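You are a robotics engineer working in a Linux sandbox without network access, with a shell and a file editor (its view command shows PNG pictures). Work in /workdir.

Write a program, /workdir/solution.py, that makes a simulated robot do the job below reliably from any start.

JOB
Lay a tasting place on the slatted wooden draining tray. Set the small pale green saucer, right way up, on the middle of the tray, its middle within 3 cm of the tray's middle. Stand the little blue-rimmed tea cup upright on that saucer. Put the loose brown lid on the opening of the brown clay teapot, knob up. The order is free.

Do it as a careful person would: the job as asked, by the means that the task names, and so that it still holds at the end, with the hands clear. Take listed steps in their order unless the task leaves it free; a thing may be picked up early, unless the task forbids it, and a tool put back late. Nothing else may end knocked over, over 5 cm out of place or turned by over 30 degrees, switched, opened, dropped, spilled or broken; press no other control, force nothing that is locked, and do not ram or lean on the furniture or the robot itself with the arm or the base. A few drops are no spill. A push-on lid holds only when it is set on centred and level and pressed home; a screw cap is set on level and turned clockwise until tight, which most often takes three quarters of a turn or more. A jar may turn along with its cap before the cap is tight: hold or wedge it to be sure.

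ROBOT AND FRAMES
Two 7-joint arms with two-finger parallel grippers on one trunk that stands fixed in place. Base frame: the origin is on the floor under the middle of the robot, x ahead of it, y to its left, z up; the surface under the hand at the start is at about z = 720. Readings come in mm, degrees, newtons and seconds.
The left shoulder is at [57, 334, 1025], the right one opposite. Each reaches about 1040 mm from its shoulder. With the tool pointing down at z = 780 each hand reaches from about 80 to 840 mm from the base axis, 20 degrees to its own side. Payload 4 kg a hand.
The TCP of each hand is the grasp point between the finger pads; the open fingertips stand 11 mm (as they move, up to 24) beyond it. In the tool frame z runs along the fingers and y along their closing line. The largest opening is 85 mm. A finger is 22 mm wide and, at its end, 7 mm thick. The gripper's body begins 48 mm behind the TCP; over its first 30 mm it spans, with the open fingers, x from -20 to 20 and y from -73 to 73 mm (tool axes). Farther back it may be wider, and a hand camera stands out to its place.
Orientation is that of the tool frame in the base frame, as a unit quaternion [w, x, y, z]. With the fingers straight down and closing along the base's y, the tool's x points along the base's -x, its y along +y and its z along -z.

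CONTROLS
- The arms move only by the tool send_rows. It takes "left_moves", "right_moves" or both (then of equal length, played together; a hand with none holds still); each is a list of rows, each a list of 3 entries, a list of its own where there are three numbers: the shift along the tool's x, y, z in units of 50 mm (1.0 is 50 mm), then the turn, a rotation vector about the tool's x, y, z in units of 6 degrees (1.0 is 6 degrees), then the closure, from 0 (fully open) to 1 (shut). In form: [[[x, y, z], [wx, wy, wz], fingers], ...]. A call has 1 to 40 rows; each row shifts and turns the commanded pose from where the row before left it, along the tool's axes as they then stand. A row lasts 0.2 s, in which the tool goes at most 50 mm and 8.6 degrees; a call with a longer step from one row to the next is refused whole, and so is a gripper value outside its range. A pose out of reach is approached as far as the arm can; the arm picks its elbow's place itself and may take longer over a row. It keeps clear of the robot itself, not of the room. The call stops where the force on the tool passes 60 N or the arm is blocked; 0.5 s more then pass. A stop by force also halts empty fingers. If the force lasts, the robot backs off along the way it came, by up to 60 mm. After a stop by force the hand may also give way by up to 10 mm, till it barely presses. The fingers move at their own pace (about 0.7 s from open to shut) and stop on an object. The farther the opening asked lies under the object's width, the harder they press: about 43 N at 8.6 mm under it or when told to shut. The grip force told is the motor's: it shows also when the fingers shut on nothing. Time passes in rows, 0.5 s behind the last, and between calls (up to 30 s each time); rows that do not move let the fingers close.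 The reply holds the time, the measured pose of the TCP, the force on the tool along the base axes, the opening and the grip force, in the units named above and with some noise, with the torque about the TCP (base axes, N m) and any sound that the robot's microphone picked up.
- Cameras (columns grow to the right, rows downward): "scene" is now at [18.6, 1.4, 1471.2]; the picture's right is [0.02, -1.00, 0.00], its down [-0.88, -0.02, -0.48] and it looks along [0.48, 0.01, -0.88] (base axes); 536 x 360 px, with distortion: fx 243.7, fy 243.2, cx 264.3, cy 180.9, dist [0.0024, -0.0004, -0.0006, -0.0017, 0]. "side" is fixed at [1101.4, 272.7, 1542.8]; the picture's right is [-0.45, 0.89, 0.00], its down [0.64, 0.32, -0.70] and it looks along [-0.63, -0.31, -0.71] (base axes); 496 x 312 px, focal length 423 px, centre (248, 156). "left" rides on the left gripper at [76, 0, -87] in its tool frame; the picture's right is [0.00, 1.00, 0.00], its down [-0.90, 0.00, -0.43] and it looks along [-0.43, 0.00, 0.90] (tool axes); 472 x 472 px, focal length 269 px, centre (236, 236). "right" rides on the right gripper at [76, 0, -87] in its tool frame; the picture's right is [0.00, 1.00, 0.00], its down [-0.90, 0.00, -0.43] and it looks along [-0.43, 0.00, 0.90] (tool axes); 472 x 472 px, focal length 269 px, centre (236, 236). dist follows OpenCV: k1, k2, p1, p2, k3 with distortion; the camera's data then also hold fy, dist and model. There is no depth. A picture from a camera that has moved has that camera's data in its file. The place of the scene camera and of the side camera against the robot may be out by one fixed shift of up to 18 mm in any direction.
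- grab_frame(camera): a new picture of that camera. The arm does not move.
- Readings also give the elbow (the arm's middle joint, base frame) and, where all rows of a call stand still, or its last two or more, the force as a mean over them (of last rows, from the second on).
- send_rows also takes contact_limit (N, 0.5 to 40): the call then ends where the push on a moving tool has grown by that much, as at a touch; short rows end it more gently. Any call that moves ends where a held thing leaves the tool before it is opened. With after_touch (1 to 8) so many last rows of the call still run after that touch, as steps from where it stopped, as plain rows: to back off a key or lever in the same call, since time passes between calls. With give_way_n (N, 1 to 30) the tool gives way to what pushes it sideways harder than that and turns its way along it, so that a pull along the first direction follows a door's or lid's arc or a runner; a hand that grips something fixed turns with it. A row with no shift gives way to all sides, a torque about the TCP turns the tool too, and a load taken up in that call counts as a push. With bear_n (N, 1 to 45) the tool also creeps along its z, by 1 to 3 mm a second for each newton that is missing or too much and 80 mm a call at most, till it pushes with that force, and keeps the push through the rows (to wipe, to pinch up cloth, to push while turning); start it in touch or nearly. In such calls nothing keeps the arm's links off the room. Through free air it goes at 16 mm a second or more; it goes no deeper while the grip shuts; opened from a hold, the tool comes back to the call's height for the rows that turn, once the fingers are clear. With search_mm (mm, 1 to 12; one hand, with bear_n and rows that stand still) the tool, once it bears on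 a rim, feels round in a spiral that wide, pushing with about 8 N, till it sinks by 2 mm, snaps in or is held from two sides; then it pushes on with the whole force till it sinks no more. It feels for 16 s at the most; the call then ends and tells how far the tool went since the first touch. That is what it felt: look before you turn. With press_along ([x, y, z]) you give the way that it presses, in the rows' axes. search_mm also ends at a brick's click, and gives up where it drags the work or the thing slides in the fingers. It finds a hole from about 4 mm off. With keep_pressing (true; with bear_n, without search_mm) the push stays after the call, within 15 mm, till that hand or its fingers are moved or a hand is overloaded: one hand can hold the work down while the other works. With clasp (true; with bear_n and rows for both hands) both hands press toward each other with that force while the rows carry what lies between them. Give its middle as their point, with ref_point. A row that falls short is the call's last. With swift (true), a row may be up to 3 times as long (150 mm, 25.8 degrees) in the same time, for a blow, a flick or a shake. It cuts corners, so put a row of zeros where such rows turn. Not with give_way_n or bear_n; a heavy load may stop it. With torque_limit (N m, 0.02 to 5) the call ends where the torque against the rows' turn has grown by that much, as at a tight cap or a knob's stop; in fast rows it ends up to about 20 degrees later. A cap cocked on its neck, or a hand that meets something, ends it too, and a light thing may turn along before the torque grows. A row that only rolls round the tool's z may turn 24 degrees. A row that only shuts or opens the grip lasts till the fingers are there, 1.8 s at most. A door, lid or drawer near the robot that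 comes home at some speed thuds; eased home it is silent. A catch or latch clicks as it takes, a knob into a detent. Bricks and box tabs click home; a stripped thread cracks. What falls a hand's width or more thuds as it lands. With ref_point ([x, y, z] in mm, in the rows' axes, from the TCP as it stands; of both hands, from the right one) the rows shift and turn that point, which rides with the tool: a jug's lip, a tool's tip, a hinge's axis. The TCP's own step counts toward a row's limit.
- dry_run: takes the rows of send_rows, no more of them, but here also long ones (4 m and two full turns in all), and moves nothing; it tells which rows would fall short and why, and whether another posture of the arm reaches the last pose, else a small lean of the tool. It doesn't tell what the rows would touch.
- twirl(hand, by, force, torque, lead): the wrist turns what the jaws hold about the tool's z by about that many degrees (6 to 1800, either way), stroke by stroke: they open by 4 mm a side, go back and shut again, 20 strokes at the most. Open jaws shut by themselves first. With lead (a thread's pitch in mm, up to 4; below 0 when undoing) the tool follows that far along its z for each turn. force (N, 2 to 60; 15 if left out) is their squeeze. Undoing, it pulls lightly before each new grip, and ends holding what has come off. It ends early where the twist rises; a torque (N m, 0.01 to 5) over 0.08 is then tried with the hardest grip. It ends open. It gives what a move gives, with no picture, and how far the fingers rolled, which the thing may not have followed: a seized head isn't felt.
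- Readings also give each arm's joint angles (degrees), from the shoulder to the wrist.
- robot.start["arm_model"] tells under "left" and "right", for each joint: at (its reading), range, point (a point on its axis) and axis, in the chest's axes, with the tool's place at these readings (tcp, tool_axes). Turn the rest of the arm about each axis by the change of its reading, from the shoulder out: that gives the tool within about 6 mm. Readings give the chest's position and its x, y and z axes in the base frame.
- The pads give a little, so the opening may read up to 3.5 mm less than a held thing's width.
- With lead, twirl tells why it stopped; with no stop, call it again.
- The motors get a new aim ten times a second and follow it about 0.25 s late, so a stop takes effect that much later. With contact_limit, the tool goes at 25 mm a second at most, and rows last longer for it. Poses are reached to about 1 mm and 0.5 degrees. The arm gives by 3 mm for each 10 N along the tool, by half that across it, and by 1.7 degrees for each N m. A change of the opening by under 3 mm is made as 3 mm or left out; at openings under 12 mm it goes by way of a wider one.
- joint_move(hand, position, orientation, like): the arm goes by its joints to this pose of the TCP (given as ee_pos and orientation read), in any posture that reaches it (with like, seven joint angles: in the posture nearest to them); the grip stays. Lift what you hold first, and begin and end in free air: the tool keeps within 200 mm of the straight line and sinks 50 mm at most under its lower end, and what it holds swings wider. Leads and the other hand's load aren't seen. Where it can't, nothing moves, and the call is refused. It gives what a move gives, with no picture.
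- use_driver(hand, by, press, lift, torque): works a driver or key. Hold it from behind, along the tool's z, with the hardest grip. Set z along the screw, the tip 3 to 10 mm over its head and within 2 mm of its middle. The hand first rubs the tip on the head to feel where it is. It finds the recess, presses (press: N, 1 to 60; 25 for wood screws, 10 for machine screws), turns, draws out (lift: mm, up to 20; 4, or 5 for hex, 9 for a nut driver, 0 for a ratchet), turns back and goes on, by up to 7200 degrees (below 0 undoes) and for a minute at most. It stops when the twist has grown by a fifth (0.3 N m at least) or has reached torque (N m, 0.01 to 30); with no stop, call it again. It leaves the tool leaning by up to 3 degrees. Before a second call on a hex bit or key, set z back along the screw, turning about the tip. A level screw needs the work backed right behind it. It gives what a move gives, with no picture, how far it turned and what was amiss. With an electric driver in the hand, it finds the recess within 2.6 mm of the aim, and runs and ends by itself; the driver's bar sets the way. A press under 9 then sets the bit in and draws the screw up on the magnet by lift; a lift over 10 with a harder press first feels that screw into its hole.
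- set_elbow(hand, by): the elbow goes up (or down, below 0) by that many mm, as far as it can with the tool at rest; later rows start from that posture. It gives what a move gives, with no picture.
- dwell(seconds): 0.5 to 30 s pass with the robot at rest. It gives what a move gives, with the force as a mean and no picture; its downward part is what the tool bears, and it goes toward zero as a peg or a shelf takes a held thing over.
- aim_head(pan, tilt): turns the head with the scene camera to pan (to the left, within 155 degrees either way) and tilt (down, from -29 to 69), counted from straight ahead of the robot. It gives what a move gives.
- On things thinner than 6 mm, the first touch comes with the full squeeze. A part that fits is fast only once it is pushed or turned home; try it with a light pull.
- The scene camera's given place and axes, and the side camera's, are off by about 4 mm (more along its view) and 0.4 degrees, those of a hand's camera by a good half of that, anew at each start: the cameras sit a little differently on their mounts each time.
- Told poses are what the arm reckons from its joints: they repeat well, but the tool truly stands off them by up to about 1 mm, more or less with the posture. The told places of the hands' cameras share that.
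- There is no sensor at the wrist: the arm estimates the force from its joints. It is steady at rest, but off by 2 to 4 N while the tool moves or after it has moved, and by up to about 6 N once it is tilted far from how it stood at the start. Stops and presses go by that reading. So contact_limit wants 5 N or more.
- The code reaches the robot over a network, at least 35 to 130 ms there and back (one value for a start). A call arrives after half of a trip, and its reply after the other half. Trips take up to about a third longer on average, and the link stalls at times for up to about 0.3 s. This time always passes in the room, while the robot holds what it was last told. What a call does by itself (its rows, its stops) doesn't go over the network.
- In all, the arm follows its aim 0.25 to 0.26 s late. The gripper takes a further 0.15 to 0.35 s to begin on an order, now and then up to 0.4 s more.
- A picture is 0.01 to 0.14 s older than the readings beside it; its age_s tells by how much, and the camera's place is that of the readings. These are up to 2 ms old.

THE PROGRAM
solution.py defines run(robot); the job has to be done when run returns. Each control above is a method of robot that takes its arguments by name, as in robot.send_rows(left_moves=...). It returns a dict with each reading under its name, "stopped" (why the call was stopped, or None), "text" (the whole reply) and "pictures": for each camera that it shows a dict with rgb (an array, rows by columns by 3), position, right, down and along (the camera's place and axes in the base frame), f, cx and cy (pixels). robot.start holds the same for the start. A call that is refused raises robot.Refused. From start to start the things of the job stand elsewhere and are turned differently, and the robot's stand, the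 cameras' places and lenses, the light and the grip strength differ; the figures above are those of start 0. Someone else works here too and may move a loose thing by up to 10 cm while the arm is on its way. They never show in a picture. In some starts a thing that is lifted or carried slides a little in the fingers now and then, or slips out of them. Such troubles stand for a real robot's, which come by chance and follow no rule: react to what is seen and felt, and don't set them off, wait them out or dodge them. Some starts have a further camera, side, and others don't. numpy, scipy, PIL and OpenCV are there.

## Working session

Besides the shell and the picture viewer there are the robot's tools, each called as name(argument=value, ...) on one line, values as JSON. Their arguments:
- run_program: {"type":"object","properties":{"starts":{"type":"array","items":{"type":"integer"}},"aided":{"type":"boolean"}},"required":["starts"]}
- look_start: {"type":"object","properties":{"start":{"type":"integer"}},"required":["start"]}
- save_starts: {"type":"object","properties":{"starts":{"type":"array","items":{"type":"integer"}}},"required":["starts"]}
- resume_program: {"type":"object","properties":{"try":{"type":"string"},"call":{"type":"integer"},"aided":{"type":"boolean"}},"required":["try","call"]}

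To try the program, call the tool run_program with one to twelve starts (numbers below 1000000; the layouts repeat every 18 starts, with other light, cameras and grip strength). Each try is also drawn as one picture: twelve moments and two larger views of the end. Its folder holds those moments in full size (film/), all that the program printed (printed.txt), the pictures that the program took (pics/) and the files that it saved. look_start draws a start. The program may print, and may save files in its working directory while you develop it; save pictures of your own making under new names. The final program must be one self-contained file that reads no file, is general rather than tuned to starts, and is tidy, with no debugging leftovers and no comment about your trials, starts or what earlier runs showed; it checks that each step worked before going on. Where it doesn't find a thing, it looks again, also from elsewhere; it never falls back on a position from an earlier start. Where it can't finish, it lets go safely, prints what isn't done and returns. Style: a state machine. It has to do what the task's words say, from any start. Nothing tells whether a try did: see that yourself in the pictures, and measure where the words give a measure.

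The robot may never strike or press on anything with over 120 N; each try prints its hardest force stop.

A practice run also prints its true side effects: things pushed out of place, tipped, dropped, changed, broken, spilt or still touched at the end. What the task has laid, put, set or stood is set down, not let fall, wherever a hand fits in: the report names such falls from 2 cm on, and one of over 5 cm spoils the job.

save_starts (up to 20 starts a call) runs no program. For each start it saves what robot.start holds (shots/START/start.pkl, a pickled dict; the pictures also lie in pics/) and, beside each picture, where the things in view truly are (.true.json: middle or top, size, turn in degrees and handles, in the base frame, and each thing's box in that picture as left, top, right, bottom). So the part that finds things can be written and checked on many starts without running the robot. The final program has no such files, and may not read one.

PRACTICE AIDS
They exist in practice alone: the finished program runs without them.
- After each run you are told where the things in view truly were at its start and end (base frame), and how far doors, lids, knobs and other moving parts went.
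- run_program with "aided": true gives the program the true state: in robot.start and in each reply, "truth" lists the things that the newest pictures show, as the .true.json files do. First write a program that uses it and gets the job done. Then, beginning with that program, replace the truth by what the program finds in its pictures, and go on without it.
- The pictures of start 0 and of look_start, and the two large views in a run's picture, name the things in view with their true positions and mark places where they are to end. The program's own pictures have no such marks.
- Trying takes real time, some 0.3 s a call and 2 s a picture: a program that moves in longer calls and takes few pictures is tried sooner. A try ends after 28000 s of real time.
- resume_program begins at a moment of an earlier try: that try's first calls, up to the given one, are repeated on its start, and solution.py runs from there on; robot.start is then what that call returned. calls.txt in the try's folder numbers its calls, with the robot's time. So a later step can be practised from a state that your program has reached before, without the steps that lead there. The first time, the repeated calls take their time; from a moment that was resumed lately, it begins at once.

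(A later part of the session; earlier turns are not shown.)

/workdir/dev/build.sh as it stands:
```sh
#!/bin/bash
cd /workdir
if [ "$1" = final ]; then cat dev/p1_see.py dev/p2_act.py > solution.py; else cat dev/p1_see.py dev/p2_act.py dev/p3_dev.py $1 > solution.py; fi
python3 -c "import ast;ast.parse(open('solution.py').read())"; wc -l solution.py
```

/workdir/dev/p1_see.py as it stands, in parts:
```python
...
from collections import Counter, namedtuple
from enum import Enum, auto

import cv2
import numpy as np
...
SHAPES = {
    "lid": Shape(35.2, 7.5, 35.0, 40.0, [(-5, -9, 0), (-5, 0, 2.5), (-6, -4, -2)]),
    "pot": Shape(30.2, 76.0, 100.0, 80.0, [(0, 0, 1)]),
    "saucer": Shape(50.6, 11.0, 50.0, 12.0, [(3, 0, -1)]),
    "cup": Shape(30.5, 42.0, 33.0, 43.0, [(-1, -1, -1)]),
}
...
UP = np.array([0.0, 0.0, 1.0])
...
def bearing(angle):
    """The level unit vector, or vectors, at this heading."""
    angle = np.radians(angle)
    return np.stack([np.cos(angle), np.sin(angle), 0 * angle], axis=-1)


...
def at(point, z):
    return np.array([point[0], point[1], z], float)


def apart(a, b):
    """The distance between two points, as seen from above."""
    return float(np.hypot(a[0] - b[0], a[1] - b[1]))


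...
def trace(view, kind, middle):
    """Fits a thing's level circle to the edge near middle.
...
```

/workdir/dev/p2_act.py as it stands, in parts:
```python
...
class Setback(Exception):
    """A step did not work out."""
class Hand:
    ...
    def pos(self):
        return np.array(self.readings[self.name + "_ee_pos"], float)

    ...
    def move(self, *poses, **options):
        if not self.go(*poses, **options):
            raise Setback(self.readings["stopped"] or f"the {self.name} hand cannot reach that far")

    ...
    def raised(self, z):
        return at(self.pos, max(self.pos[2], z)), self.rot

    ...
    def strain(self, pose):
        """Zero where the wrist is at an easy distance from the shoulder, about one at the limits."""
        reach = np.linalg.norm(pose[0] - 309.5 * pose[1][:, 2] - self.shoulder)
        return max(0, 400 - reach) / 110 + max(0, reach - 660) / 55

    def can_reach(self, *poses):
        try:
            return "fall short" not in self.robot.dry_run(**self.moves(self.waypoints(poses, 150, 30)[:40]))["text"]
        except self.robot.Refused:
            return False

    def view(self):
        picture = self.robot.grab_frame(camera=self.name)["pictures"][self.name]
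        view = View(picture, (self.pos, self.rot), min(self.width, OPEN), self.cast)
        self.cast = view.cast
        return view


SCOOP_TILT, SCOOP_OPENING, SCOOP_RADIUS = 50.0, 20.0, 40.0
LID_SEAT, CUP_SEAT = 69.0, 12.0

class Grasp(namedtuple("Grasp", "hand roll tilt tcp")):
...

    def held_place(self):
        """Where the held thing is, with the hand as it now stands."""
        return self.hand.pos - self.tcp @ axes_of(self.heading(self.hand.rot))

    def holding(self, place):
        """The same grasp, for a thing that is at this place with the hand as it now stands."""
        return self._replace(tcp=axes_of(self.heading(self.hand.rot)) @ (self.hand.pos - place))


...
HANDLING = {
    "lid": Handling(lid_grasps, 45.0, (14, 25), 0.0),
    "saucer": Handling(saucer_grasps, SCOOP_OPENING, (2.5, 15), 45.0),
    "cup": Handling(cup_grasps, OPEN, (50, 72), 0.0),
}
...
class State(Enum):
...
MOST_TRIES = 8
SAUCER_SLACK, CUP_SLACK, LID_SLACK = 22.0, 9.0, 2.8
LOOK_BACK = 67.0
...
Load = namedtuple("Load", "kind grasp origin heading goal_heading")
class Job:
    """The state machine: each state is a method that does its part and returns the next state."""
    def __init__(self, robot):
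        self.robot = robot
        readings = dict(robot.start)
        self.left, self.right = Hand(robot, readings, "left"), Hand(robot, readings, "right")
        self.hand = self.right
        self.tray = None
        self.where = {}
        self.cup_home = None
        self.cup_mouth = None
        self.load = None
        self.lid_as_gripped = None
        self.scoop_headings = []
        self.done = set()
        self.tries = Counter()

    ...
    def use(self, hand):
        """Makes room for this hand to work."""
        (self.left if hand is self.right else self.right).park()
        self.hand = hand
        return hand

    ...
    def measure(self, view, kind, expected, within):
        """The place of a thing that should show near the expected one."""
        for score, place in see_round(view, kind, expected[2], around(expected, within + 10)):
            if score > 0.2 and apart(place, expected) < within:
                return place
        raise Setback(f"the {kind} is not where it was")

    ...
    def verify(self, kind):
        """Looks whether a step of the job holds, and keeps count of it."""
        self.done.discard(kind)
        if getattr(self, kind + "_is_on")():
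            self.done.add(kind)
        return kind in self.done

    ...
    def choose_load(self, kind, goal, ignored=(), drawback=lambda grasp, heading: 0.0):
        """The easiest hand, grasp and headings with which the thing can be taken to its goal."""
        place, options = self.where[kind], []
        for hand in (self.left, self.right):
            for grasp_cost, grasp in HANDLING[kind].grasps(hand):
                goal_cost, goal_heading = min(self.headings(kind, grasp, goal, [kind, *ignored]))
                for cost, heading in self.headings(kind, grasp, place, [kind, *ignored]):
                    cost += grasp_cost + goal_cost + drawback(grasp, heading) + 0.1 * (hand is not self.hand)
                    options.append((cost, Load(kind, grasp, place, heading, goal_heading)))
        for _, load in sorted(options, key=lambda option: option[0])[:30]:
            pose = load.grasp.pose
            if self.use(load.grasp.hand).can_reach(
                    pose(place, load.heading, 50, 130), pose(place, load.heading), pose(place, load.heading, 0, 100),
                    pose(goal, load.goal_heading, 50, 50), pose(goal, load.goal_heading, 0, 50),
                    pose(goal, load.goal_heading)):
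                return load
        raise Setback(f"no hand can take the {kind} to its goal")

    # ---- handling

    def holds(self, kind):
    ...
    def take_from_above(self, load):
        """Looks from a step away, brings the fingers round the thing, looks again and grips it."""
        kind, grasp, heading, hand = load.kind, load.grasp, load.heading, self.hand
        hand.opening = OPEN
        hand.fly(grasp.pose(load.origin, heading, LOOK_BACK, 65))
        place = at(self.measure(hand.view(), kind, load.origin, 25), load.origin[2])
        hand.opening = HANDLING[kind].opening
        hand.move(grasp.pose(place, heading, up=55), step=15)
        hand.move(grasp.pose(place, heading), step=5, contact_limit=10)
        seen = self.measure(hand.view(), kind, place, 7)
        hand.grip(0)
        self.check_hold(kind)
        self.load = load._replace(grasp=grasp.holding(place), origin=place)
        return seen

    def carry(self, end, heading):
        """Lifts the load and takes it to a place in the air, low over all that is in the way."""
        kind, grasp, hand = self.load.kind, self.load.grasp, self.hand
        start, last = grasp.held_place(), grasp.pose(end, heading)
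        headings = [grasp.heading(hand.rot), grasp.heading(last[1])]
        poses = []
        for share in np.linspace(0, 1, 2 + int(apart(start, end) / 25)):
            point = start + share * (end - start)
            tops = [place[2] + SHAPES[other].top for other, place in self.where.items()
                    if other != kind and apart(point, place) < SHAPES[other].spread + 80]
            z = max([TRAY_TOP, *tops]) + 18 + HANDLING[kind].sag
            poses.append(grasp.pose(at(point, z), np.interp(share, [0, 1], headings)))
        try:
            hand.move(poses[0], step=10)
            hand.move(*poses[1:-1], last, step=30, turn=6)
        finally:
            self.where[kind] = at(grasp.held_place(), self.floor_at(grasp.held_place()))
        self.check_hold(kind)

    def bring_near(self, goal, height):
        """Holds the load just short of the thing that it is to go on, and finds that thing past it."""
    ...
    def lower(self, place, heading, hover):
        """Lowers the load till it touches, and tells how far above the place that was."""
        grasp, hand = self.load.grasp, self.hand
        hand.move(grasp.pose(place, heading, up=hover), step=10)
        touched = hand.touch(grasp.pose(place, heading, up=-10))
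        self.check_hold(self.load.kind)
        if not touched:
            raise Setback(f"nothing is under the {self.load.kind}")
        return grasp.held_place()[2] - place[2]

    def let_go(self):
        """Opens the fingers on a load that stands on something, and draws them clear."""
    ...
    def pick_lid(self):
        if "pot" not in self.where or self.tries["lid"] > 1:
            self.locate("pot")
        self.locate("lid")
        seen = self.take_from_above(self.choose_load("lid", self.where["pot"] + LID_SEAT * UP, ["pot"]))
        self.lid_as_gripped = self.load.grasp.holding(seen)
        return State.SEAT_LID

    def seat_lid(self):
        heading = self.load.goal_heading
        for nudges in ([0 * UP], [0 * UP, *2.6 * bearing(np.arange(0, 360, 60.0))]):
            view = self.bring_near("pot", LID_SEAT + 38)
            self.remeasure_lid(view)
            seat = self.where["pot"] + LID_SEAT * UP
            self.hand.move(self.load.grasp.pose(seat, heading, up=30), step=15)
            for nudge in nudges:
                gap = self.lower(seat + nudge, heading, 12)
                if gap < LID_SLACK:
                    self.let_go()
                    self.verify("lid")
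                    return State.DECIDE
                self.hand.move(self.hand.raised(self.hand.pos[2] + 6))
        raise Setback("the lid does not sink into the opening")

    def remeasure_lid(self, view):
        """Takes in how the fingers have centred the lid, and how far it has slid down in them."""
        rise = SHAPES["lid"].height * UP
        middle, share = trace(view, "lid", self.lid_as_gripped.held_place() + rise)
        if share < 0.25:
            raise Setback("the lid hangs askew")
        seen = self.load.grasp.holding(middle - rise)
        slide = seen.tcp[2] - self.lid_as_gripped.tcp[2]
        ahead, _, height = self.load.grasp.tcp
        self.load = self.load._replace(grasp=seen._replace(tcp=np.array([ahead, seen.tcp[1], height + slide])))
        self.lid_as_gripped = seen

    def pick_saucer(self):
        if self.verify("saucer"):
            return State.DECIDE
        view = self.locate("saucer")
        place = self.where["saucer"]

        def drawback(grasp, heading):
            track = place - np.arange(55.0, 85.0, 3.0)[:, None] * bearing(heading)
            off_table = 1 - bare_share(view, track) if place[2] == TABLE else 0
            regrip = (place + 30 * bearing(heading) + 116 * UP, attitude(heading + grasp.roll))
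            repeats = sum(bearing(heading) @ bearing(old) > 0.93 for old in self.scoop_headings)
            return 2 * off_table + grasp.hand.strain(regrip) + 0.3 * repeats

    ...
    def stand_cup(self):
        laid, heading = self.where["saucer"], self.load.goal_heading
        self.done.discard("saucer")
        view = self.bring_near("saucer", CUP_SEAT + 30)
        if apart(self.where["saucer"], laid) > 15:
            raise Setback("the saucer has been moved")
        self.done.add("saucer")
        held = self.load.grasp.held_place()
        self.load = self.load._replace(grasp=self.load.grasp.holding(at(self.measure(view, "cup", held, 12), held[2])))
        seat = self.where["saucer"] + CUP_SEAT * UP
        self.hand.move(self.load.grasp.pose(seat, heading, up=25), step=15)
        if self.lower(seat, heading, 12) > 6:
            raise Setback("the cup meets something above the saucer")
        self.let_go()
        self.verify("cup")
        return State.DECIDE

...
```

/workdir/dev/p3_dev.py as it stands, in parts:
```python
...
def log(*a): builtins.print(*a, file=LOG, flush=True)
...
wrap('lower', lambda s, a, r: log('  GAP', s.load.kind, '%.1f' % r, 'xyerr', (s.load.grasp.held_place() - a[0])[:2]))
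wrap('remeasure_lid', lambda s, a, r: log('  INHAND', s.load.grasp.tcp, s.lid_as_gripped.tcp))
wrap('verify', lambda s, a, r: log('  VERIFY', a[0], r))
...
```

```bash
cd /workdir && cat > dev/lg.sh <<'E'
#!/bin/bash
# compact log
sed -e "s/\[('lid', //; s/('pot', /P/; s/('cup', /C/; s/('saucer', /S/; s/\.0\b//g; s/stopped in row/STOP/; s/: the force on the tool changed.*/ force/; s/ (right hand)//; s/ (left hand)//; s/ send / /" $1/log.txt | cut -c1-${2:-200}
E
chmod +x dev/lg.sh; dev/lg.sh runs/012_start17 230 | sed -n 18,150p
```

```text
STATE decide call 11
STATE pick_lid call 11
  12 left t34 [327.5, -13, 909.1] F [0.8, -0.1, 1.3] w 85.1 n 10 
  PIC 13 04_pick_lid.pkl left ([363, -11, 740], 0)), P([383, 280, 760], 0)), C([376, -185, 741], 0)), S([347, -373, 726], 0))]
  SPOT lid True [362.7 -12.6 720. ] ([363, -11, 740], 0) 
  LOAD lid left roll 180 tilt 0 hd -49 -10
  15 left t37 [318.4, 38.5, 836] F [1, 0.6, 0.4] w 85.1 n 11 
  PIC 16 05_pick_lid.pkl left ([363, -11, 740], 0)), P([383, 280, 760], 0)), C([376, -185, 741], 0)), S([347, -373, 726], 0))]
  MEAS lid [361.6 -12.4 722. ] exp [362.7 -12.6 720. ] ([363, -11, 740], 0)
  17 left t39 [362.4, -13.4, 825.1] F [0, 1, 0.7] w 45.2 n 5 
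  18 left t41 [361.5, -12.4, 770.4] F [0.6, -1.1, 2.1] w 45.2 n 11 
  PIC 19 06_pick_lid.pkl left ([363, -11, 740], 0)), P([383, 280, 760], 0)), C([376, -185, 741], 0)), S([347, -373, 726], 0))]
  MEAS lid [361.4 -13.2 723.2] exp [361.6 -12.4 720. ] ([363, -11, 740], 0)
  20 left t43 [361.6, -12.3, 770.8] F [0.6, -0.2, 2.6] w 19.2 n 2 
STATE seat_lid call 20
  21 left t45 [361.4, -11.6, 823.2] F [-0.3, 1.2, 0.7] w 19.2 n 6 
  22 left t47 [340.3, 120.7, 868.6] F [2.4, -1, 1] w 0 n 14 STOP 7: the held thing left the tool; the commanded pose is now the measured o
PRINT SEAT_LID: STOP 7: the held thing left the tool; the commanded pose is now the measured one
STATE recover call 22
  23 left t48 [340.4, 120.9, 868.8] F [2.1, -0.6, 0.5] w 19.9 n 2 
  24 left t50 [339.4, 120.8, 908.7] F [1.6, 1.8, -0.3] w 19.9 n 5 
STATE decide call 24
STATE pick_lid call 24
  25 left t53 [420.8, 471.3, 1040] F [3.1, -0.8, 0] w 19.9 n 12 
  26 right t58 [350, 275.6, 908.4] F [0.2, 2.2, -0.7] w 85.1 n 22 
  PIC 27 07_pick_lid.pkl right ([356, 101, 740], 0)), P([383, 280, 760], 0)), C([376, -185, 741], 0)), S([347, -373, 726], 0))]
  SPOT pot True [381.7 277.7 720. ] ([383, 280, 760], 0) 
  28 right t60 [308.8, 120.1, 909] F [1.3, 1.6, -0.1] w 85.1 n 7 
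  PIC 29 08_pick_lid.pkl right ([356, 101, 740], 0)), P([383, 280, 760], 0)), C([376, -185, 741], 0)), S([347, -373, 726], 0))]
  SPOT lid True [355.5 102.  720. ] ([356, 101, 740], 0) 
  LOAD lid right roll 180 tilt 12 hd 56 62
  31 right t64 [315.4, 43.9, 837.3] F [0.2, 1.2, 0.3] w 85.1 n 12 
  PIC 32 09_pick_lid.pkl right ([356, 101, 740], 0)), P([383, 280, 760], 0)), C([376, -185, 741], 0)), S([347, -373, 726], 0))]
  MEAS lid [355.  102.4 721.2] exp [355.5 102.  720. ] ([356, 101, 740], 0)
  33 right t65 [352.8, 99.9, 827.2] F [0.1, 0.7, -0.1] w 45.2 n 5 
  34 right t68 [352.2, 99.7, 771.5] F [2, 1.9, 0.9] w 45.2 n 12 
  PIC 35 10_pick_lid.pkl right ([427, 123, 740], 0)), P([383, 280, 760], 0)), C([376, -185, 741], 0)), S([347, -373, 726], 0))]
PRINT PICK_LID: the lid is not where it was
STATE recover call 35
  36 right t70 [348.1, 91.9, 810.7] F [0.1, 1.2, -0.5] w 45.2 n 4 
STATE decide call 36
STATE pick_lid call 36
  37 right t73 [348.5, 278.6, 909] F [1.2, 1.2, -0.5] w 85.1 n 12 
  PIC 38 11_pick_lid.pkl right ([427, 123, 740], 0)), P([383, 280, 760], 0)), C([376, -185, 741], 0)), S([347, -373, 726], 0))]
  SPOT pot True [381.3 277.6 720. ] ([383, 280, 760], 0) 
  39 right t75 [324.1, 101.7, 910.2] F [0.5, 0.7, 0.4] w 85.1 n 7 
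  PIC 40 12_pick_lid.pkl right ([427, 123, 740], 0)), P([383, 280, 760], 0)), C([376, -185, 741], 0)), S([347, -373, 726], 0))]
  SPOT lid True [426.2 124.3 720. ] ([427, 123, 740], 0) 
  41 right t77 [394.6, 124, 909] F [1.1, 2.4, -0.8] w 85.1 n 4 
  PIC 42 13_pick_lid.pkl right ([427, 123, 740], 0)), P([383, 280, 760], 0)), C([376, -185, 741], 0)), S([347, -373, 726], 0))]
  SPOT lid True [426.1 123.9 720. ] ([427, 123, 740], 0) 
  LOAD lid right roll 180 tilt 12 hd 66 62
  44 right t80 [396.6, 58.6, 836.6] F [0.6, 1.4, 0.9] w 85.1 n 13 
  PIC 45 14_pick_lid.pkl right ([427, 123, 740], 0)), P([383, 280, 760], 0)), C([376, -185, 741], 0)), S([347, -373, 726], 0))]
  MEAS lid [425.7 123.7 721.4] exp [426.1 123.9 720. ] ([427, 123, 740], 0)
  46 right t82 [424.6, 120.2, 826.6] F [0.1, 1.5, 0] w 45.2 n 5 
  47 right t85 [425, 120.9, 773.8] F [0.7, 1.3, 0.5] w 45.2 n 11 
  PIC 48 15_pick_lid.pkl right ([427, 123, 740], 0)), P([383, 280, 760], 0)), C([376, -185, 741], 0)), S([347, -373, 726], 0))]
  MEAS lid [425.6 123.5 722.4] exp [425.7 123.7 720. ] ([427, 123, 740], 0)
  49 right t87 [424.8, 120.6, 773.6] F [0.4, 0.7, 0.8] w 19.9 n 2 
STATE seat_lid call 49
  50 right t89 [424.9, 119.7, 871.4] F [0.1, 1.4, -0.4] w 19.9 n 10 
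  51 right t91 [348.4, 216.1, 880.3] F [0.3, 1.2, -0.6] w 19.9 n 5 
  PIC 52 16_seat_lid.pkl right ([351, 219, 847], 1)), P([383, 280, 760], 0)), C([376, -185, 741], 0)), S([347, -373, 726], 0))]
  SPOT pot True [380.9 277.3 720. ] ([383, 280, 760], 0) 
  INHAND [-3.2 -0.5 53.5] [-3.6 -0.5 51.1]
  53 right t93 [380.4, 274, 872.3] F [-0.8, 0.9, -1.4] w 19.9 n 5 
  54 right t94 [379.9, 274.2, 854] F [0.8, 1.9, 0.7] w 19.9 n 2 
  55 right t97 [379.8, 274.8, 842.6] F [-0.1, 1.1, 1.3] w 19.9 n 11 STOP 11 force
  GAP lid 0.1 xyerr [-0.   0.5]
  56 right t98 [379.8, 274.8, 842.6] F [0.8, 1.7, 0.6] w 44.8 n 2 
  57 right t100 [378.1, 274.9, 902.7] F [-0.1, 1.8, 0.5] w 44.8 n 4 
  58 right t103 [350, 277.6, 918.8] F [1, 1, 0.4] w 84.7 n 12 
  PIC 59 17_seat_lid.pkl right ([381, 277, 809], 0)), P([383, 280, 760], 0)), C([376, -185, 741], 0)), S([347, -373, 726], 0))]
  VERIFY lid True
STATE decide call 59
STATE pick_saucer call 59
  60 right t106 [427.2, -150.6, 1033.5] F [0.2, 1.6, -0.7] w 84.7 n 14 
  PIC 61 18_pick_saucer.pkl right ([381, 277, 809], 0)), P([383, 280, 760], 0)), C([376, -185, 741], 0)), S([347, -373, 726], 0))]
  TRAY Tray(middle=array([ 585., -150.,  755.]), yaw=0) [587, -150, 737]
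  SPOT saucer False [ 347.  -373.1  720. ] ([347, -373, 726], 0) 
  VERIFY saucer False
  62 right t110 [420.7, -469.5, 1040.8] F [1.7, 0.8, 0.4] w 84.7 n 10 
  63 left t116 [317.3, -356.8, 909.2] F [1.6, 0.2, 0] w 85.1 n 24 
  PIC 64 19_pick_saucer.pkl left ([381, 277, 809], 0)), P([383, 280, 760], 0)), C([376, -185, 741], 0)), S([347, -373, 726], 0))]
  SPOT saucer True [ 345.5 -374.5  720. ] ([347, -373, 726], 0) 
  65 left t122 [419.6, 471.4, 1037.8] F [1.5, -0.9, 1] w 85.1 n 24 
  LOAD saucer right roll -90 tilt 50 hd 97 -26
  67 right t130 [355.4, -456.7, 818.3] F [-0.7, 3.8, 0.4] w 19.9 n 31 
  68 right t131 [355.1, -446.5, 766.8] F [-1.1, 3.6, 1.4] w 19.9 n 3 
  69 right t134 [354.1, -448.2, 747.9] F [-2.7, 2.8, 3.2] w 19.9 n 13 STOP 13 force
  70 right t135 [354.1, -446.8, 748.5] F [-1.5, 1.4, 3.7] w 19.9 n 1 
  PIC 71 20_pick_saucer.pkl right ([381, 277, 809], 0)), P([383, 280, 760], 0)), C([376, -185, 741], 0)), S([347, -373, 726], 0))]
  72 right t138 [350.8, -423.1, 748.4] F [0.1, 2.8, 1.2] w 19.9 n 8 
  73 right t139 [351.2, -423.2, 749.3] F [-0.4, 4.1, 3.5] w 6.8 n 2 
  75 right t144 [340.7, -340.5, 836.2] F [0.1, 1.7, -1.4] w 4.4 n 23 
  76 right t146 [340.6, -341.3, 834.7] F [0.6, 0.5, 0.9] w 4.4 n 5 STOP 3 force
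  77 right t147 [340.6, -341.3, 834.7] F [0.7, 0.3, 0.7] w 16 n 2 
  78 right t149 [340.6, -341.5, 816.7] F [-0.8, 1.6, 1.1] w 16 n 5 
  79 right t150 [340.5, -341.6, 816.6] F [0.1, 1.1, 1.1] w 10.4 n 2 
  80 right t154 [348.2, -409, 783.3] F [-0.3, 4, 0.2] w 10.4 n 14 
STATE lay_saucer call 80
  81 right t156 [348.6, -408.8, 846.6] F [-0.1, 3.1, -1.3] w 10.4 n 7 
  82 right t160 [413.1, -305.7, 854.3] F [-1.8, 1.8, -1.5] w 10.4 n 39  right hand out of reach, approached as far as the arm can: row 17 (row 17: joint 4 at its end (1 is at the shoulder); short by 3 mm and 1 degrees)
PRINT LAY_SAUCER: the right hand cannot reach that far
STATE recover call 82
  83 right t160 [413.2, -305.7, 855] F [0, 3.1, -1] w 10.4 n 1 
  84 right t164 [350.3, -421.2, 823.1] F [-0.8, 4.8, 0.8] w 10.4 n 12 
  85 right t172 [351.1, -421.6, 760.2] F [-0.4, 3.3, 2.1] w 10.1 n 40 STOP 35 force
  86 right t173 [350.9, -420.6, 760.2] F [-0.6, 3.2, 1.6] w 19.9 n 2 
  87 right t175 [355.4, -456.3, 750.2] F [-1.7, 4.9, 1.3] w 19.9 n 7 
  88 right t176 [355.2, -456.9, 809.8] F [-0.7, 3.2, -0.1] w 19.9 n 4 
  89 right t178 [359.2, -487.5, 836.6] F [-0.7, 3.7, 1.3] w 19.9 n 4 
STATE decide call 89
STATE pick_saucer call 89
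  90 right t185 [428.4, -148.7, 1032.8] F [0.1, 0, -0.5] w 85.1 n 32 
  PIC 91 21_pick_saucer.pkl right ([381, 277, 809], 0)), P([383, 280, 760], 0)), C([376, -185, 741], 0)), S([352, -379, 726], 0))]
  TRAY Tray(middle=array([ 585., -150.,  755.]), yaw=0) [587, -150, 737]
  SPOT saucer False [ 345.  -374.3  731.5] ([352, -379, 726], 0) 
  VERIFY saucer False
  92 right t188 [328.2, -345.2, 937.5] F [-0.2, 1.7, -0.5] w 85.1 n 9  right hand out of reach, approached as far as the arm can: row 8 (row 8: joint 4 at its end (1 is at the shoulder); short by 37 mm and 0 degrees)
  93 right t189 [327.9, -344.9, 945.1] F [0.2, 1.7, -0.1] w 85.1 n 1 
  94 join right t192 [420.3, -470.3, 1039.6] F [0.9, 1, 0.7] w 85.1 n 0 
  95 right t194 [324.8, -385.4, 933] F [0.4, 0.6, 0.6] w 85.1 n 6  right hand out of reach, approached as far as the arm can: row 5 (row 5: joint 4 at its end (1 is at the shoulder); short by 21 mm and 1 degrees)
PRINT PICK_SAUCER: the right hand cannot reach that far
STATE recover call 95
  96 right t196 [308.2, -385.2, 969.7] F [0.5, 1.5, -0.8] w 85.1 n 5 
STATE decide call 96
STATE pick_saucer call 96
  97 right t198 [428.1, -149.4, 1033.6] F [-0.3, 0.4, 0] w 85.1 n 9 
  PIC 98 22_pick_saucer.pkl right ([381, 277, 809], 0)), P([383, 280, 760], 0)), C([376, -185, 741], 0)), S([352, -379, 726], 0))]
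  TRAY Tray(middle=array([ 585., -150.,  755.]), yaw=0) [587, -150, 737]
  SPOT saucer False None ([352, -379, 726], 0) 
```

```bash
cd /workdir && for d in runs/012_start*; do echo == $d; grep -E "LOAD|GAP|INHAND|PRINT|dry|CPU" $d/log.txt | cut -c1-110 | head -14; done
```

```text
== runs/012_start0
  LOAD lid left roll 180 tilt 0 hd -31 -2
  INHAND [-0.3 -1.7 54.3] [ 0.7 -1.7 52.9]
  GAP lid -0.3 xyerr [0.9 0.8]
  LOAD saucer right roll -90 tilt 50.0 hd -69 18
  LOAD cup right roll 180 tilt 25 hd 43 18
  GAP cup -0.3 xyerr [0.1 0.7]
CPU 3.7472733600000003
== runs/012_start13
  LOAD lid left roll 180 tilt 0 hd -22 -0
  INHAND [ 0.5  0.3 53.1] [ 1.7  0.3 55.4]
  GAP lid -2.1 xyerr [-0.2  0.3]
  LOAD saucer right roll -90 tilt 50.0 hd 92 27
  LOAD cup right roll 180 tilt 25 hd -16 27
  GAP cup 0.7 xyerr [1.5 0.4]
CPU 3.8585960679999998
== runs/012_start14
  LOAD lid left roll 180 tilt 0 hd -29 0
PRINT PICK_LID: the lid is not where it was
  LOAD lid left roll 180 tilt 0 hd -23 0
  INHAND [ 0.3 -0.9 51.9] [ 1.  -0.9 52.7]
  GAP lid -1.7 xyerr [ 0.2 -0.3]
  LOAD saucer right roll -90 tilt 50.0 hd 79 -12
  LOAD cup left roll 180 tilt 25 hd -56 -35
  GAP cup -0.5 xyerr [-0.9 -0.5]
CPU 4.262923077000001
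== runs/012_start15
  LOAD lid left roll 180 tilt 0 hd -36 -10
PRINT PICK_LID: the lid is not where it was
  LOAD lid left roll 180 tilt 0 hd -23 -10
  INHAND [-0.2  1.  50.4] [ 1.4  1.  52.4]
  GAP lid 0.2 xyerr [ 0.  -0.1]
  LOAD saucer left roll 90 tilt 50.0 hd -8 -37
  LOAD cup left roll 180 tilt 15 hd -48 -37
  GAP cup 0.2 xyerr [0.9 0. ]
CPU 4.325414479
== runs/012_start16
  LOAD lid left roll 180 tilt 0 hd -29 9
  INHAND [ 0.9 -1.  52.6] [ 1.1 -1.  45.4]
  GAP lid -1.6 xyerr [ 0.1 -0.9]
  LOAD saucer right roll -90 tilt 50.0 hd -67 35
  LOAD cup right roll 180 tilt 25 hd 42 19
  GAP cup 0.0 xyerr [-0.4  0.4]
CPU 4.486952570000001
== runs/012_start17
  LOAD lid left roll 180 tilt 0 hd -49 -10
PRINT SEAT_LID: stopped in row 7 (left hand): the held thing left the tool; the commanded pose is now the meas
  LOAD lid right roll 180 tilt 12 hd 56 62
PRINT PICK_LID: the lid is not where it was
  LOAD lid right roll 180 tilt 12 hd 66 62
  INHAND [-3.2 -0.5 53.5] [-3.6 -0.5 51.1]
  GAP lid 0.1 xyerr [-0.   0.5]
  LOAD saucer right roll -90 tilt 50.0 hd 97 -26
PRINT LAY_SAUCER: the right hand cannot reach that far
PRINT PICK_SAUCER: the right hand cannot reach that far
  dry right hand would fall short: row 10, 11, 12, 13, 14 (row 10: joint 4 at its end (1 is at the shoulder); 
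  dry right hand would fall short: row 6, 7, 8, 9, 10 (row 6: joint 4 at its end (1 is at the shoulder); short
  LOAD saucer right roll -90 tilt 50.0 hd 81 -26
PRINT LAY_SAUCER: the right hand cannot reach that far
== runs/012_start2
  LOAD lid left roll 180 tilt 0 hd -23 3
  INHAND [ 0.6 -2.4 47.8] [ 0.7 -2.4 50.5]
  GAP lid 2.9 xyerr [-0.3 -0. ]
  INHAND [ 0.6 -2.2 48.4] [ 0.7 -2.2 51.1]
  GAP lid 2.2 xyerr [0.3 0.4]
  LOAD saucer right roll -90 tilt 50.0 hd -23 20
  LOAD cup right roll 180 tilt 35 hd 44 20
  GAP cup 0.5 xyerr [0.8 0. ]
CPU 3.974215699
== runs/012_start3
  LOAD lid left roll 180 tilt 0 hd -44 -2
  INHAND [ 0.7 -2.2 52.1] [ 0.9 -2.2 53.8]
  GAP lid -1.1 xyerr [ 0.1 -0.5]
  LOAD saucer right roll -90 tilt 50.0 hd -75 -21
PRINT PICK_SAUCER: the saucer is not where it was
  LOAD saucer right roll -90 tilt 50.0 hd -51 -21
  LOAD cup right roll 180 tilt 25 hd 59 9
  GAP cup 0.2 xyerr [ 0.3 -0.2]
CPU 4.33303826
== runs/012_start4
  LOAD lid left roll 180 tilt 0 hd -38 0
  INHAND [-0.5  2.1 51.5] [-0.4  2.1 46.2]
  GAP lid -0.6 xyerr [-0.2  0.1]
  LOAD saucer right roll -90 tilt 50.0 hd 38 19
  LOAD cup left roll 180 tilt 25 hd -53 -33
  GAP cup 0.2 xyerr [ 0.9 -0.8]
CPU 4.022907506
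== runs/012_start5
  LOAD lid left roll 180 tilt 0 hd -15 9
  INHAND [-0.8  0.1 50.1] [-1.4  0.1 49.9]
  GAP lid -0.6 xyerr [-0.2 -0.4]
  LOAD saucer right roll -90 tilt 50.0 hd -65 43
  LOAD cup right roll 180 tilt 25 hd 2 27
  GAP cup 0.0 xyerr [0.2 0.1]
CPU 3.8571217719999997
== runs/012_start6
  LOAD lid left roll 180 tilt 0 hd -8 7
PRINT PICK_LID: the lid is not where it was
  LOAD lid left roll 180 tilt 12 hd -18 7
  INHAND [-4.7 -2.1 53.6] [-4.6 -2.1 54.6]
  GAP lid -1.1 xyerr [0.4 0.1]
  LOAD saucer right roll -90 tilt 50.0 hd -58 21
  LOAD cup right roll 180 tilt 25 hd -15 22
  GAP cup -0.4 xyerr [ 0.9 -0.3]
CPU 4.830886582
== runs/012_start7
  LOAD lid left roll 180 tilt 0 hd -22 -6
  INHAND [-0.  -1.7 53. ] [ 0.8 -1.7 50.1]
  GAP lid -1.9 xyerr [0.5 0.5]
  LOAD saucer right roll -90 tilt 50.0 hd -82 15
PRINT PICK_SAUCER: the saucer is not where it was
  LOAD saucer right roll -90 tilt 50.0 hd -56 15
  LOAD cup right roll 180 tilt 15 hd 36 16
  GAP cup 0.0 xyerr [0.6 0.5]
CPU 4.2694871469999995
```

```bash
cd /workdir && for s in 3 7 6 14 15; do echo == $s; dev/lg.sh runs/012_start$s 200 | grep -B3 PRINT | cut -c1-170; done; for d in runs/012_start*; do echo $d $(awk '/STATE pick_saucer/{f=1} /STATE pick_cup/{f=0} f' $d/log.txt | grep -E " w (1?[0-9]\.[0-9]) " | grep -v "w 19\|w 16\|w 15" | sed -E 's/.* w ([0-9.]+) .*/\1/' | head -14); done
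```

```text
== 3
  39 right t78 [429.7, -264, 747.7] F [-1.4, 2.8, 2.8] w 20.8 n 13 STOP 13 force
  40 right t79 [429.7, -264.6, 748.8] F [-0.1, 2.6, 2.9] w 20.4 n 1 
  PIC 41 11_pick_saucer.pkl right ([496, 317, 809], 0)), P([495, 321, 760], 0)), C([471, -452, 741], 0)), S([489, -264, 734], 20))]
PRINT PICK_SAUCER: the saucer is not where it was
== 7
  41 right t81 [434.5, -305.5, 747.4] F [-1.1, -0.1, 1.5] w 20.1 n 13 STOP 13 force
  42 right t82 [434.2, -307.4, 748.1] F [-1.1, 0, -0.1] w 20.1 n 1 
  PIC 43 11_pick_saucer.pkl right ([586, 275, 809], 0)), P([584, 277, 760], 0)), C([446, -55, 741], 0)), S([506, -301, 726], 0))]
PRINT PICK_SAUCER: the saucer is not where it was
== 6
  29 left t58 [483.8, 273.4, 825.8] F [-0.3, -2.1, -0.5] w 45.2 n 5 
  30 left t61 [484, 273.2, 770.4] F [0.9, -1.5, -0.3] w 45.2 n 12 
  PIC 31 11_pick_lid.pkl left ([516, 185, 740], 0)), P([729, 421, 760], 0)), C([487, -86, 741], 0)), S([494, -316, 726], 0))]
PRINT PICK_LID: the lid is not where it was
== 14
  17 left t36 [475.9, 97, 824.6] F [-1.2, 0.1, -1.3] w 45.2 n 5 
  18 left t38 [476.3, 97, 770.8] F [1, 0.1, -0.9] w 45.2 n 11 
  PIC 19 06_pick_lid.pkl left ([432, 177, 740], 0)), P([581, 333, 760], 0)), C([389, -167, 741], 0)), S([406, -314, 726], 0))]
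PRINT PICK_LID: the lid is not where it was
== 15
  17 left t35 [407.1, 80.4, 824.9] F [0.8, -0.4, -1.2] w 45.2 n 5 
  18 left t38 [407.5, 80.1, 770.1] F [0.7, 0.4, 1.2] w 45.2 n 11 
  PIC 19 06_pick_lid.pkl left ([442, 168, 740], 0)), P([540, 246, 760], 0)), C([379, -15, 741], 0)), S([435, -173, 726], 0))]
PRINT PICK_LID: the lid is not where it was
runs/012_start0 6.2 4.3 4.3 10.5 7.4 7.4 5.9 5.5
runs/012_start13 5.5 3.9 3.9 10.1 10.1 10.1 10.1 10.1
runs/012_start14 6.1 4.4 4.4 10.8 10.8 10.8 10.8 10.8
runs/012_start15 5.6 4.0 4.0 10.4 10.4 10.4 10.4 10.4
runs/012_start16 6.1 4.5 4.5 10.2 10.2 10.2 10.2 10.2
runs/012_start17 6.8 4.4 4.4 10.4 10.4 10.4 10.4 10.4 10.4 10.1 6.5 4.0 4.0 10.4
runs/012_start2 5.5 4.1 4.1 10.3 10.3 10.3 10.3 10.3
runs/012_start3 6.8 4.3 4.3 10.8 10.0 10.0 8.4 8.4
runs/012_start4 5.6 3.8 3.8 10.5 10.5 10.5 10.5 10.5
runs/012_start5 6.1 4.3 4.3 10.4 10.4 10.4 10.4 10.4
runs/012_start6 6.0 4.0 4.0 10.4 9.6 9.6 9.6 9.2
runs/012_start7 6.1 3.7 3.7 9.9 9.9 9.9 9.9 9.9
```

View /workdir/runs/012_start3/film.png

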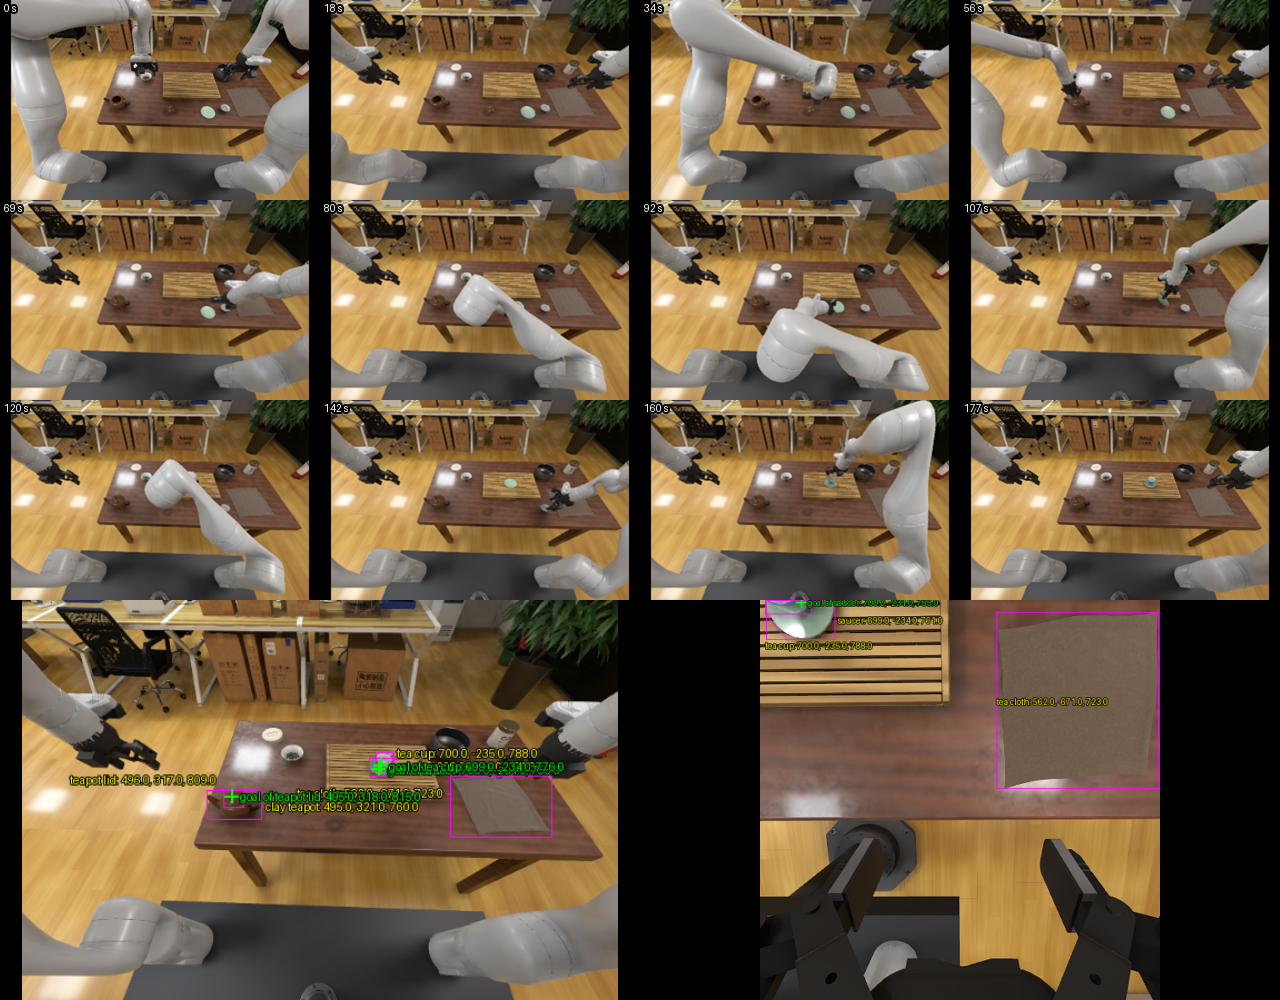

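```bash
cd /workdir && python3 - <<'E'
p='dev/p2_act.py'; s=open(p).read()
def rep(a,b):
    global s
    assert s.count(a)==1,(s.count(a),a)
    s=s.replace(a,b)
rep('''        """Zero where the wrist is at an easy distance from the shoulder, about one at the limits."""
        reach = np.linalg.norm(pose[0] - 309.5 * pose[1][:, 2] - self.shoulder)
        return max(0, 400 - reach) / 110 + max(0, reach - 660) / 55
''','''        """Zero where the wrist is at an easy distance from the shoulder, rising steeply toward the limits."""
        reach = np.linalg.norm(pose[0] - 309.5 * pose[1][:, 2] - self.shoulder)
        excess = max(0, (400 - reach) / 110, (reach - 660) / 55)
        return excess + 4 * max(0, excess - 0.6)
''')
rep('''    def held_place(self):''','''    def way(self, start, heading, end, end_heading, count):
        """Places and headings along a straight carry, turning the way that the wrist can."""
        turns = [self.heading(self.pose(start, angle)[1]) for angle in (heading, end_heading)]
        return list(zip(np.linspace(start, end, count), np.linspace(*turns, count)))

    def held_place(self):''')
rep('''            for grasp_cost, grasp in HANDLING[kind].grasps(hand):
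                goal_cost, goal_heading = min(self.headings(kind, grasp, goal, [kind, *ignored]))
                for cost, heading in self.headings(kind, grasp, place, [kind, *ignored]):
                    cost += grasp_cost + goal_cost + drawback(grasp, heading) + 0.1 * (hand is not self.hand)
                    options.append((cost, Load(kind, grasp, place, heading, goal_heading)))
        for _, load in sorted(options, key=lambda option: option[0])[:30]:
            pose = load.grasp.pose
            if self.use(load.grasp.hand).can_reach(
                    pose(place, load.heading, 50, 130), pose(place, load.heading), pose(place, load.heading, 0, 100),
                    pose(goal, load.goal_heading, 50, 50), pose(goal, load.goal_heading, 0, 50),
                    pose(goal, load.goal_heading)):
                return load
''','''            for grasp_cost, grasp in HANDLING[kind].grasps(hand):
                starts = [(cost + drawback(grasp, heading), heading)
                          for cost, heading in self.headings(kind, grasp, place, [kind, *ignored])]
                ends = self.headings(kind, grasp, goal, [kind, *ignored])
                for (cost, heading), (goal_cost, goal_heading) in product(sorted(starts)[:5], sorted(ends)[:9]):
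                    way = grasp.way(place, heading, goal, goal_heading, 5)
                    poses = [grasp.pose(*stage, up=60) for stage in way]
                    cost += (grasp_cost + goal_cost + max(map(hand.strain, poses[1:-1]))
                             + abs(way[-1][1] - way[0][1]) / 600 + 0.1 * (hand is not self.hand))
                    options.append((cost, Load(kind, grasp, place, heading, goal_heading), poses))
        for _, load, poses in sorted(options, key=lambda option: option[0])[:40]:
            pose = load.grasp.pose
            if self.use(load.grasp.hand).can_reach(pose(place, load.heading, 50, 130), pose(place, load.heading),
                                                   *poses, pose(goal, load.goal_heading)):
                return load
''')
rep('''        start, last = grasp.held_place(), grasp.pose(end, heading)
        headings = [grasp.heading(hand.rot), grasp.heading(last[1])]
        poses = []
        for share in np.linspace(0, 1, 2 + int(apart(start, end) / 25)):
            point = start + share * (end - start)
            tops''','''        start, poses = grasp.held_place(), []
        for point, angle in grasp.way(start, grasp.heading(hand.rot), end, heading, 2 + int(apart(start, end) / 25)):
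            tops''')
rep('''            poses.append(grasp.pose(at(point, z), np.interp(share, [0, 1], headings)))''','''            poses.append(grasp.pose(at(point, z), angle))''')
rep('''hand.move(*poses[1:-1], last, step=30, turn=6)''','''hand.move(*poses[1:-1], grasp.pose(end, heading), step=30, turn=6)''')
rep('''        hand.move(grasp.pose(place, heading, up=hover), step=10)
        touched''','''        above = grasp.pose(place, heading, up=hover)
        hand.move(hand.raised(above[0][2]), (at(above[0], max(above[0][2], hand.pos[2])), above[1]), above, step=12)
        touched''')
rep('''        seen = self.measure(hand.view(), kind, place, 7)
''','''        self.measure(hand.view(), kind, place, 7)
''')
rep('''        self.load = load._replace(grasp=grasp.holding(place), origin=place)
        return seen
''','''        self.load = load._replace(grasp=grasp.holding(place), origin=place)
''')
a=s.index('        seen = self.take_from_above(self.choose_load("lid"'); b=s.index('    def pick_saucer(self):')
s=s[:a]+'''        self.take_from_above(self.choose_load("lid", self.where["pot"] + LID_SEAT * UP, ["pot"]))
        return State.SEAT_LID

    def seat_lid(self):
        heading = self.load.goal_heading
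        self.remeasure_lid(self.bring_near("pot", LID_SEAT + 38))
        seat = self.where["pot"] + LID_SEAT * UP
        if self.lower(seat, heading, 16) > LID_SLACK:
            self.feel_for_seat(seat, heading)
        self.let_go()
        self.verify("lid")
        return State.DECIDE

    def remeasure_lid(self, view):
        """Takes in how the closing fingers have moved the lid sideways."""
        grasp, rise = self.load.grasp, SHAPES["lid"].height * UP
        middle, share = trace(view, "lid", grasp.held_place() + rise)
        if share < 0.25:
            raise Setback("the lid hangs askew")
        sideways = grasp.holding(middle - rise).tcp[1]
        self.load = self.load._replace(grasp=grasp._replace(tcp=np.array([grasp.tcp[0], sideways, grasp.tcp[2]])))

    def feel_for_seat(self, seat, heading):
        """Feels how high the lid rests on the rim, then seeks where it sinks by the depth of its plug."""
        for _ in range(2):
            seated = self.lower(seat + 11 * bearing(heading + 90), heading, 20) - LID_PLUG
            for nudge in [0 * UP, *2.6 * bearing(heading + np.arange(0, 360, 60.0))]:
                if self.lower(seat + nudge, heading, seated + LID_PLUG + 5) < seated + LID_SLACK:
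                    return
        raise Setback("the lid does not sink into the opening")

'''+s[b:]
rep("SAUCER_SLACK, CUP_SLACK, LID_SLACK = 22.0, 9.0, 2.8","SAUCER_SLACK, CUP_SLACK, LID_SLACK = 22.0, 9.0, 2.0")
rep("LID_SEAT, CUP_SEAT = 69.0, 12.0","LID_SEAT, LID_PLUG, CUP_SEAT = 69.0, 7.0, 12.0")
rep("        self.lid_as_gripped = None\n","")
rep('''        self.hand.move(self.load.grasp.pose(seat, heading, up=25), step=15)
''','')
open(p,'w').write(s)
p='dev/p1_see.py'; s=open(p).read()
rep("from enum import Enum, auto\n","from enum import Enum, auto\nfrom itertools import product\n")
open(p,'w').write(s)
p='dev/p3_dev.py'; s=open(p).read()
rep(", s.lid_as_gripped.tcp))","))")
open(p,'w').write(s)
E
cat > dev/x_lidoff.py <<'E'


# dev: aim the lid off by some mm, to try the feeling
_rl = Job.remeasure_lid
def _off(self, view):
    _rl(self, view)
    rng = np.random.default_rng(int(self.robot.start['left_ee_pos'][0] * 10))
    d = rng.uniform(2.0, 4.0) * bearing(rng.uniform(0, 360)); log('  OFFSET', d)
    self.load = self.load._replace(grasp=self.load.grasp._replace(tcp=self.load.grasp.tcp + d))
Job.remeasure_lid = _off
E
dev/build.sh dev/x_lidoff.py
```

```text
1112 solution.py
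```

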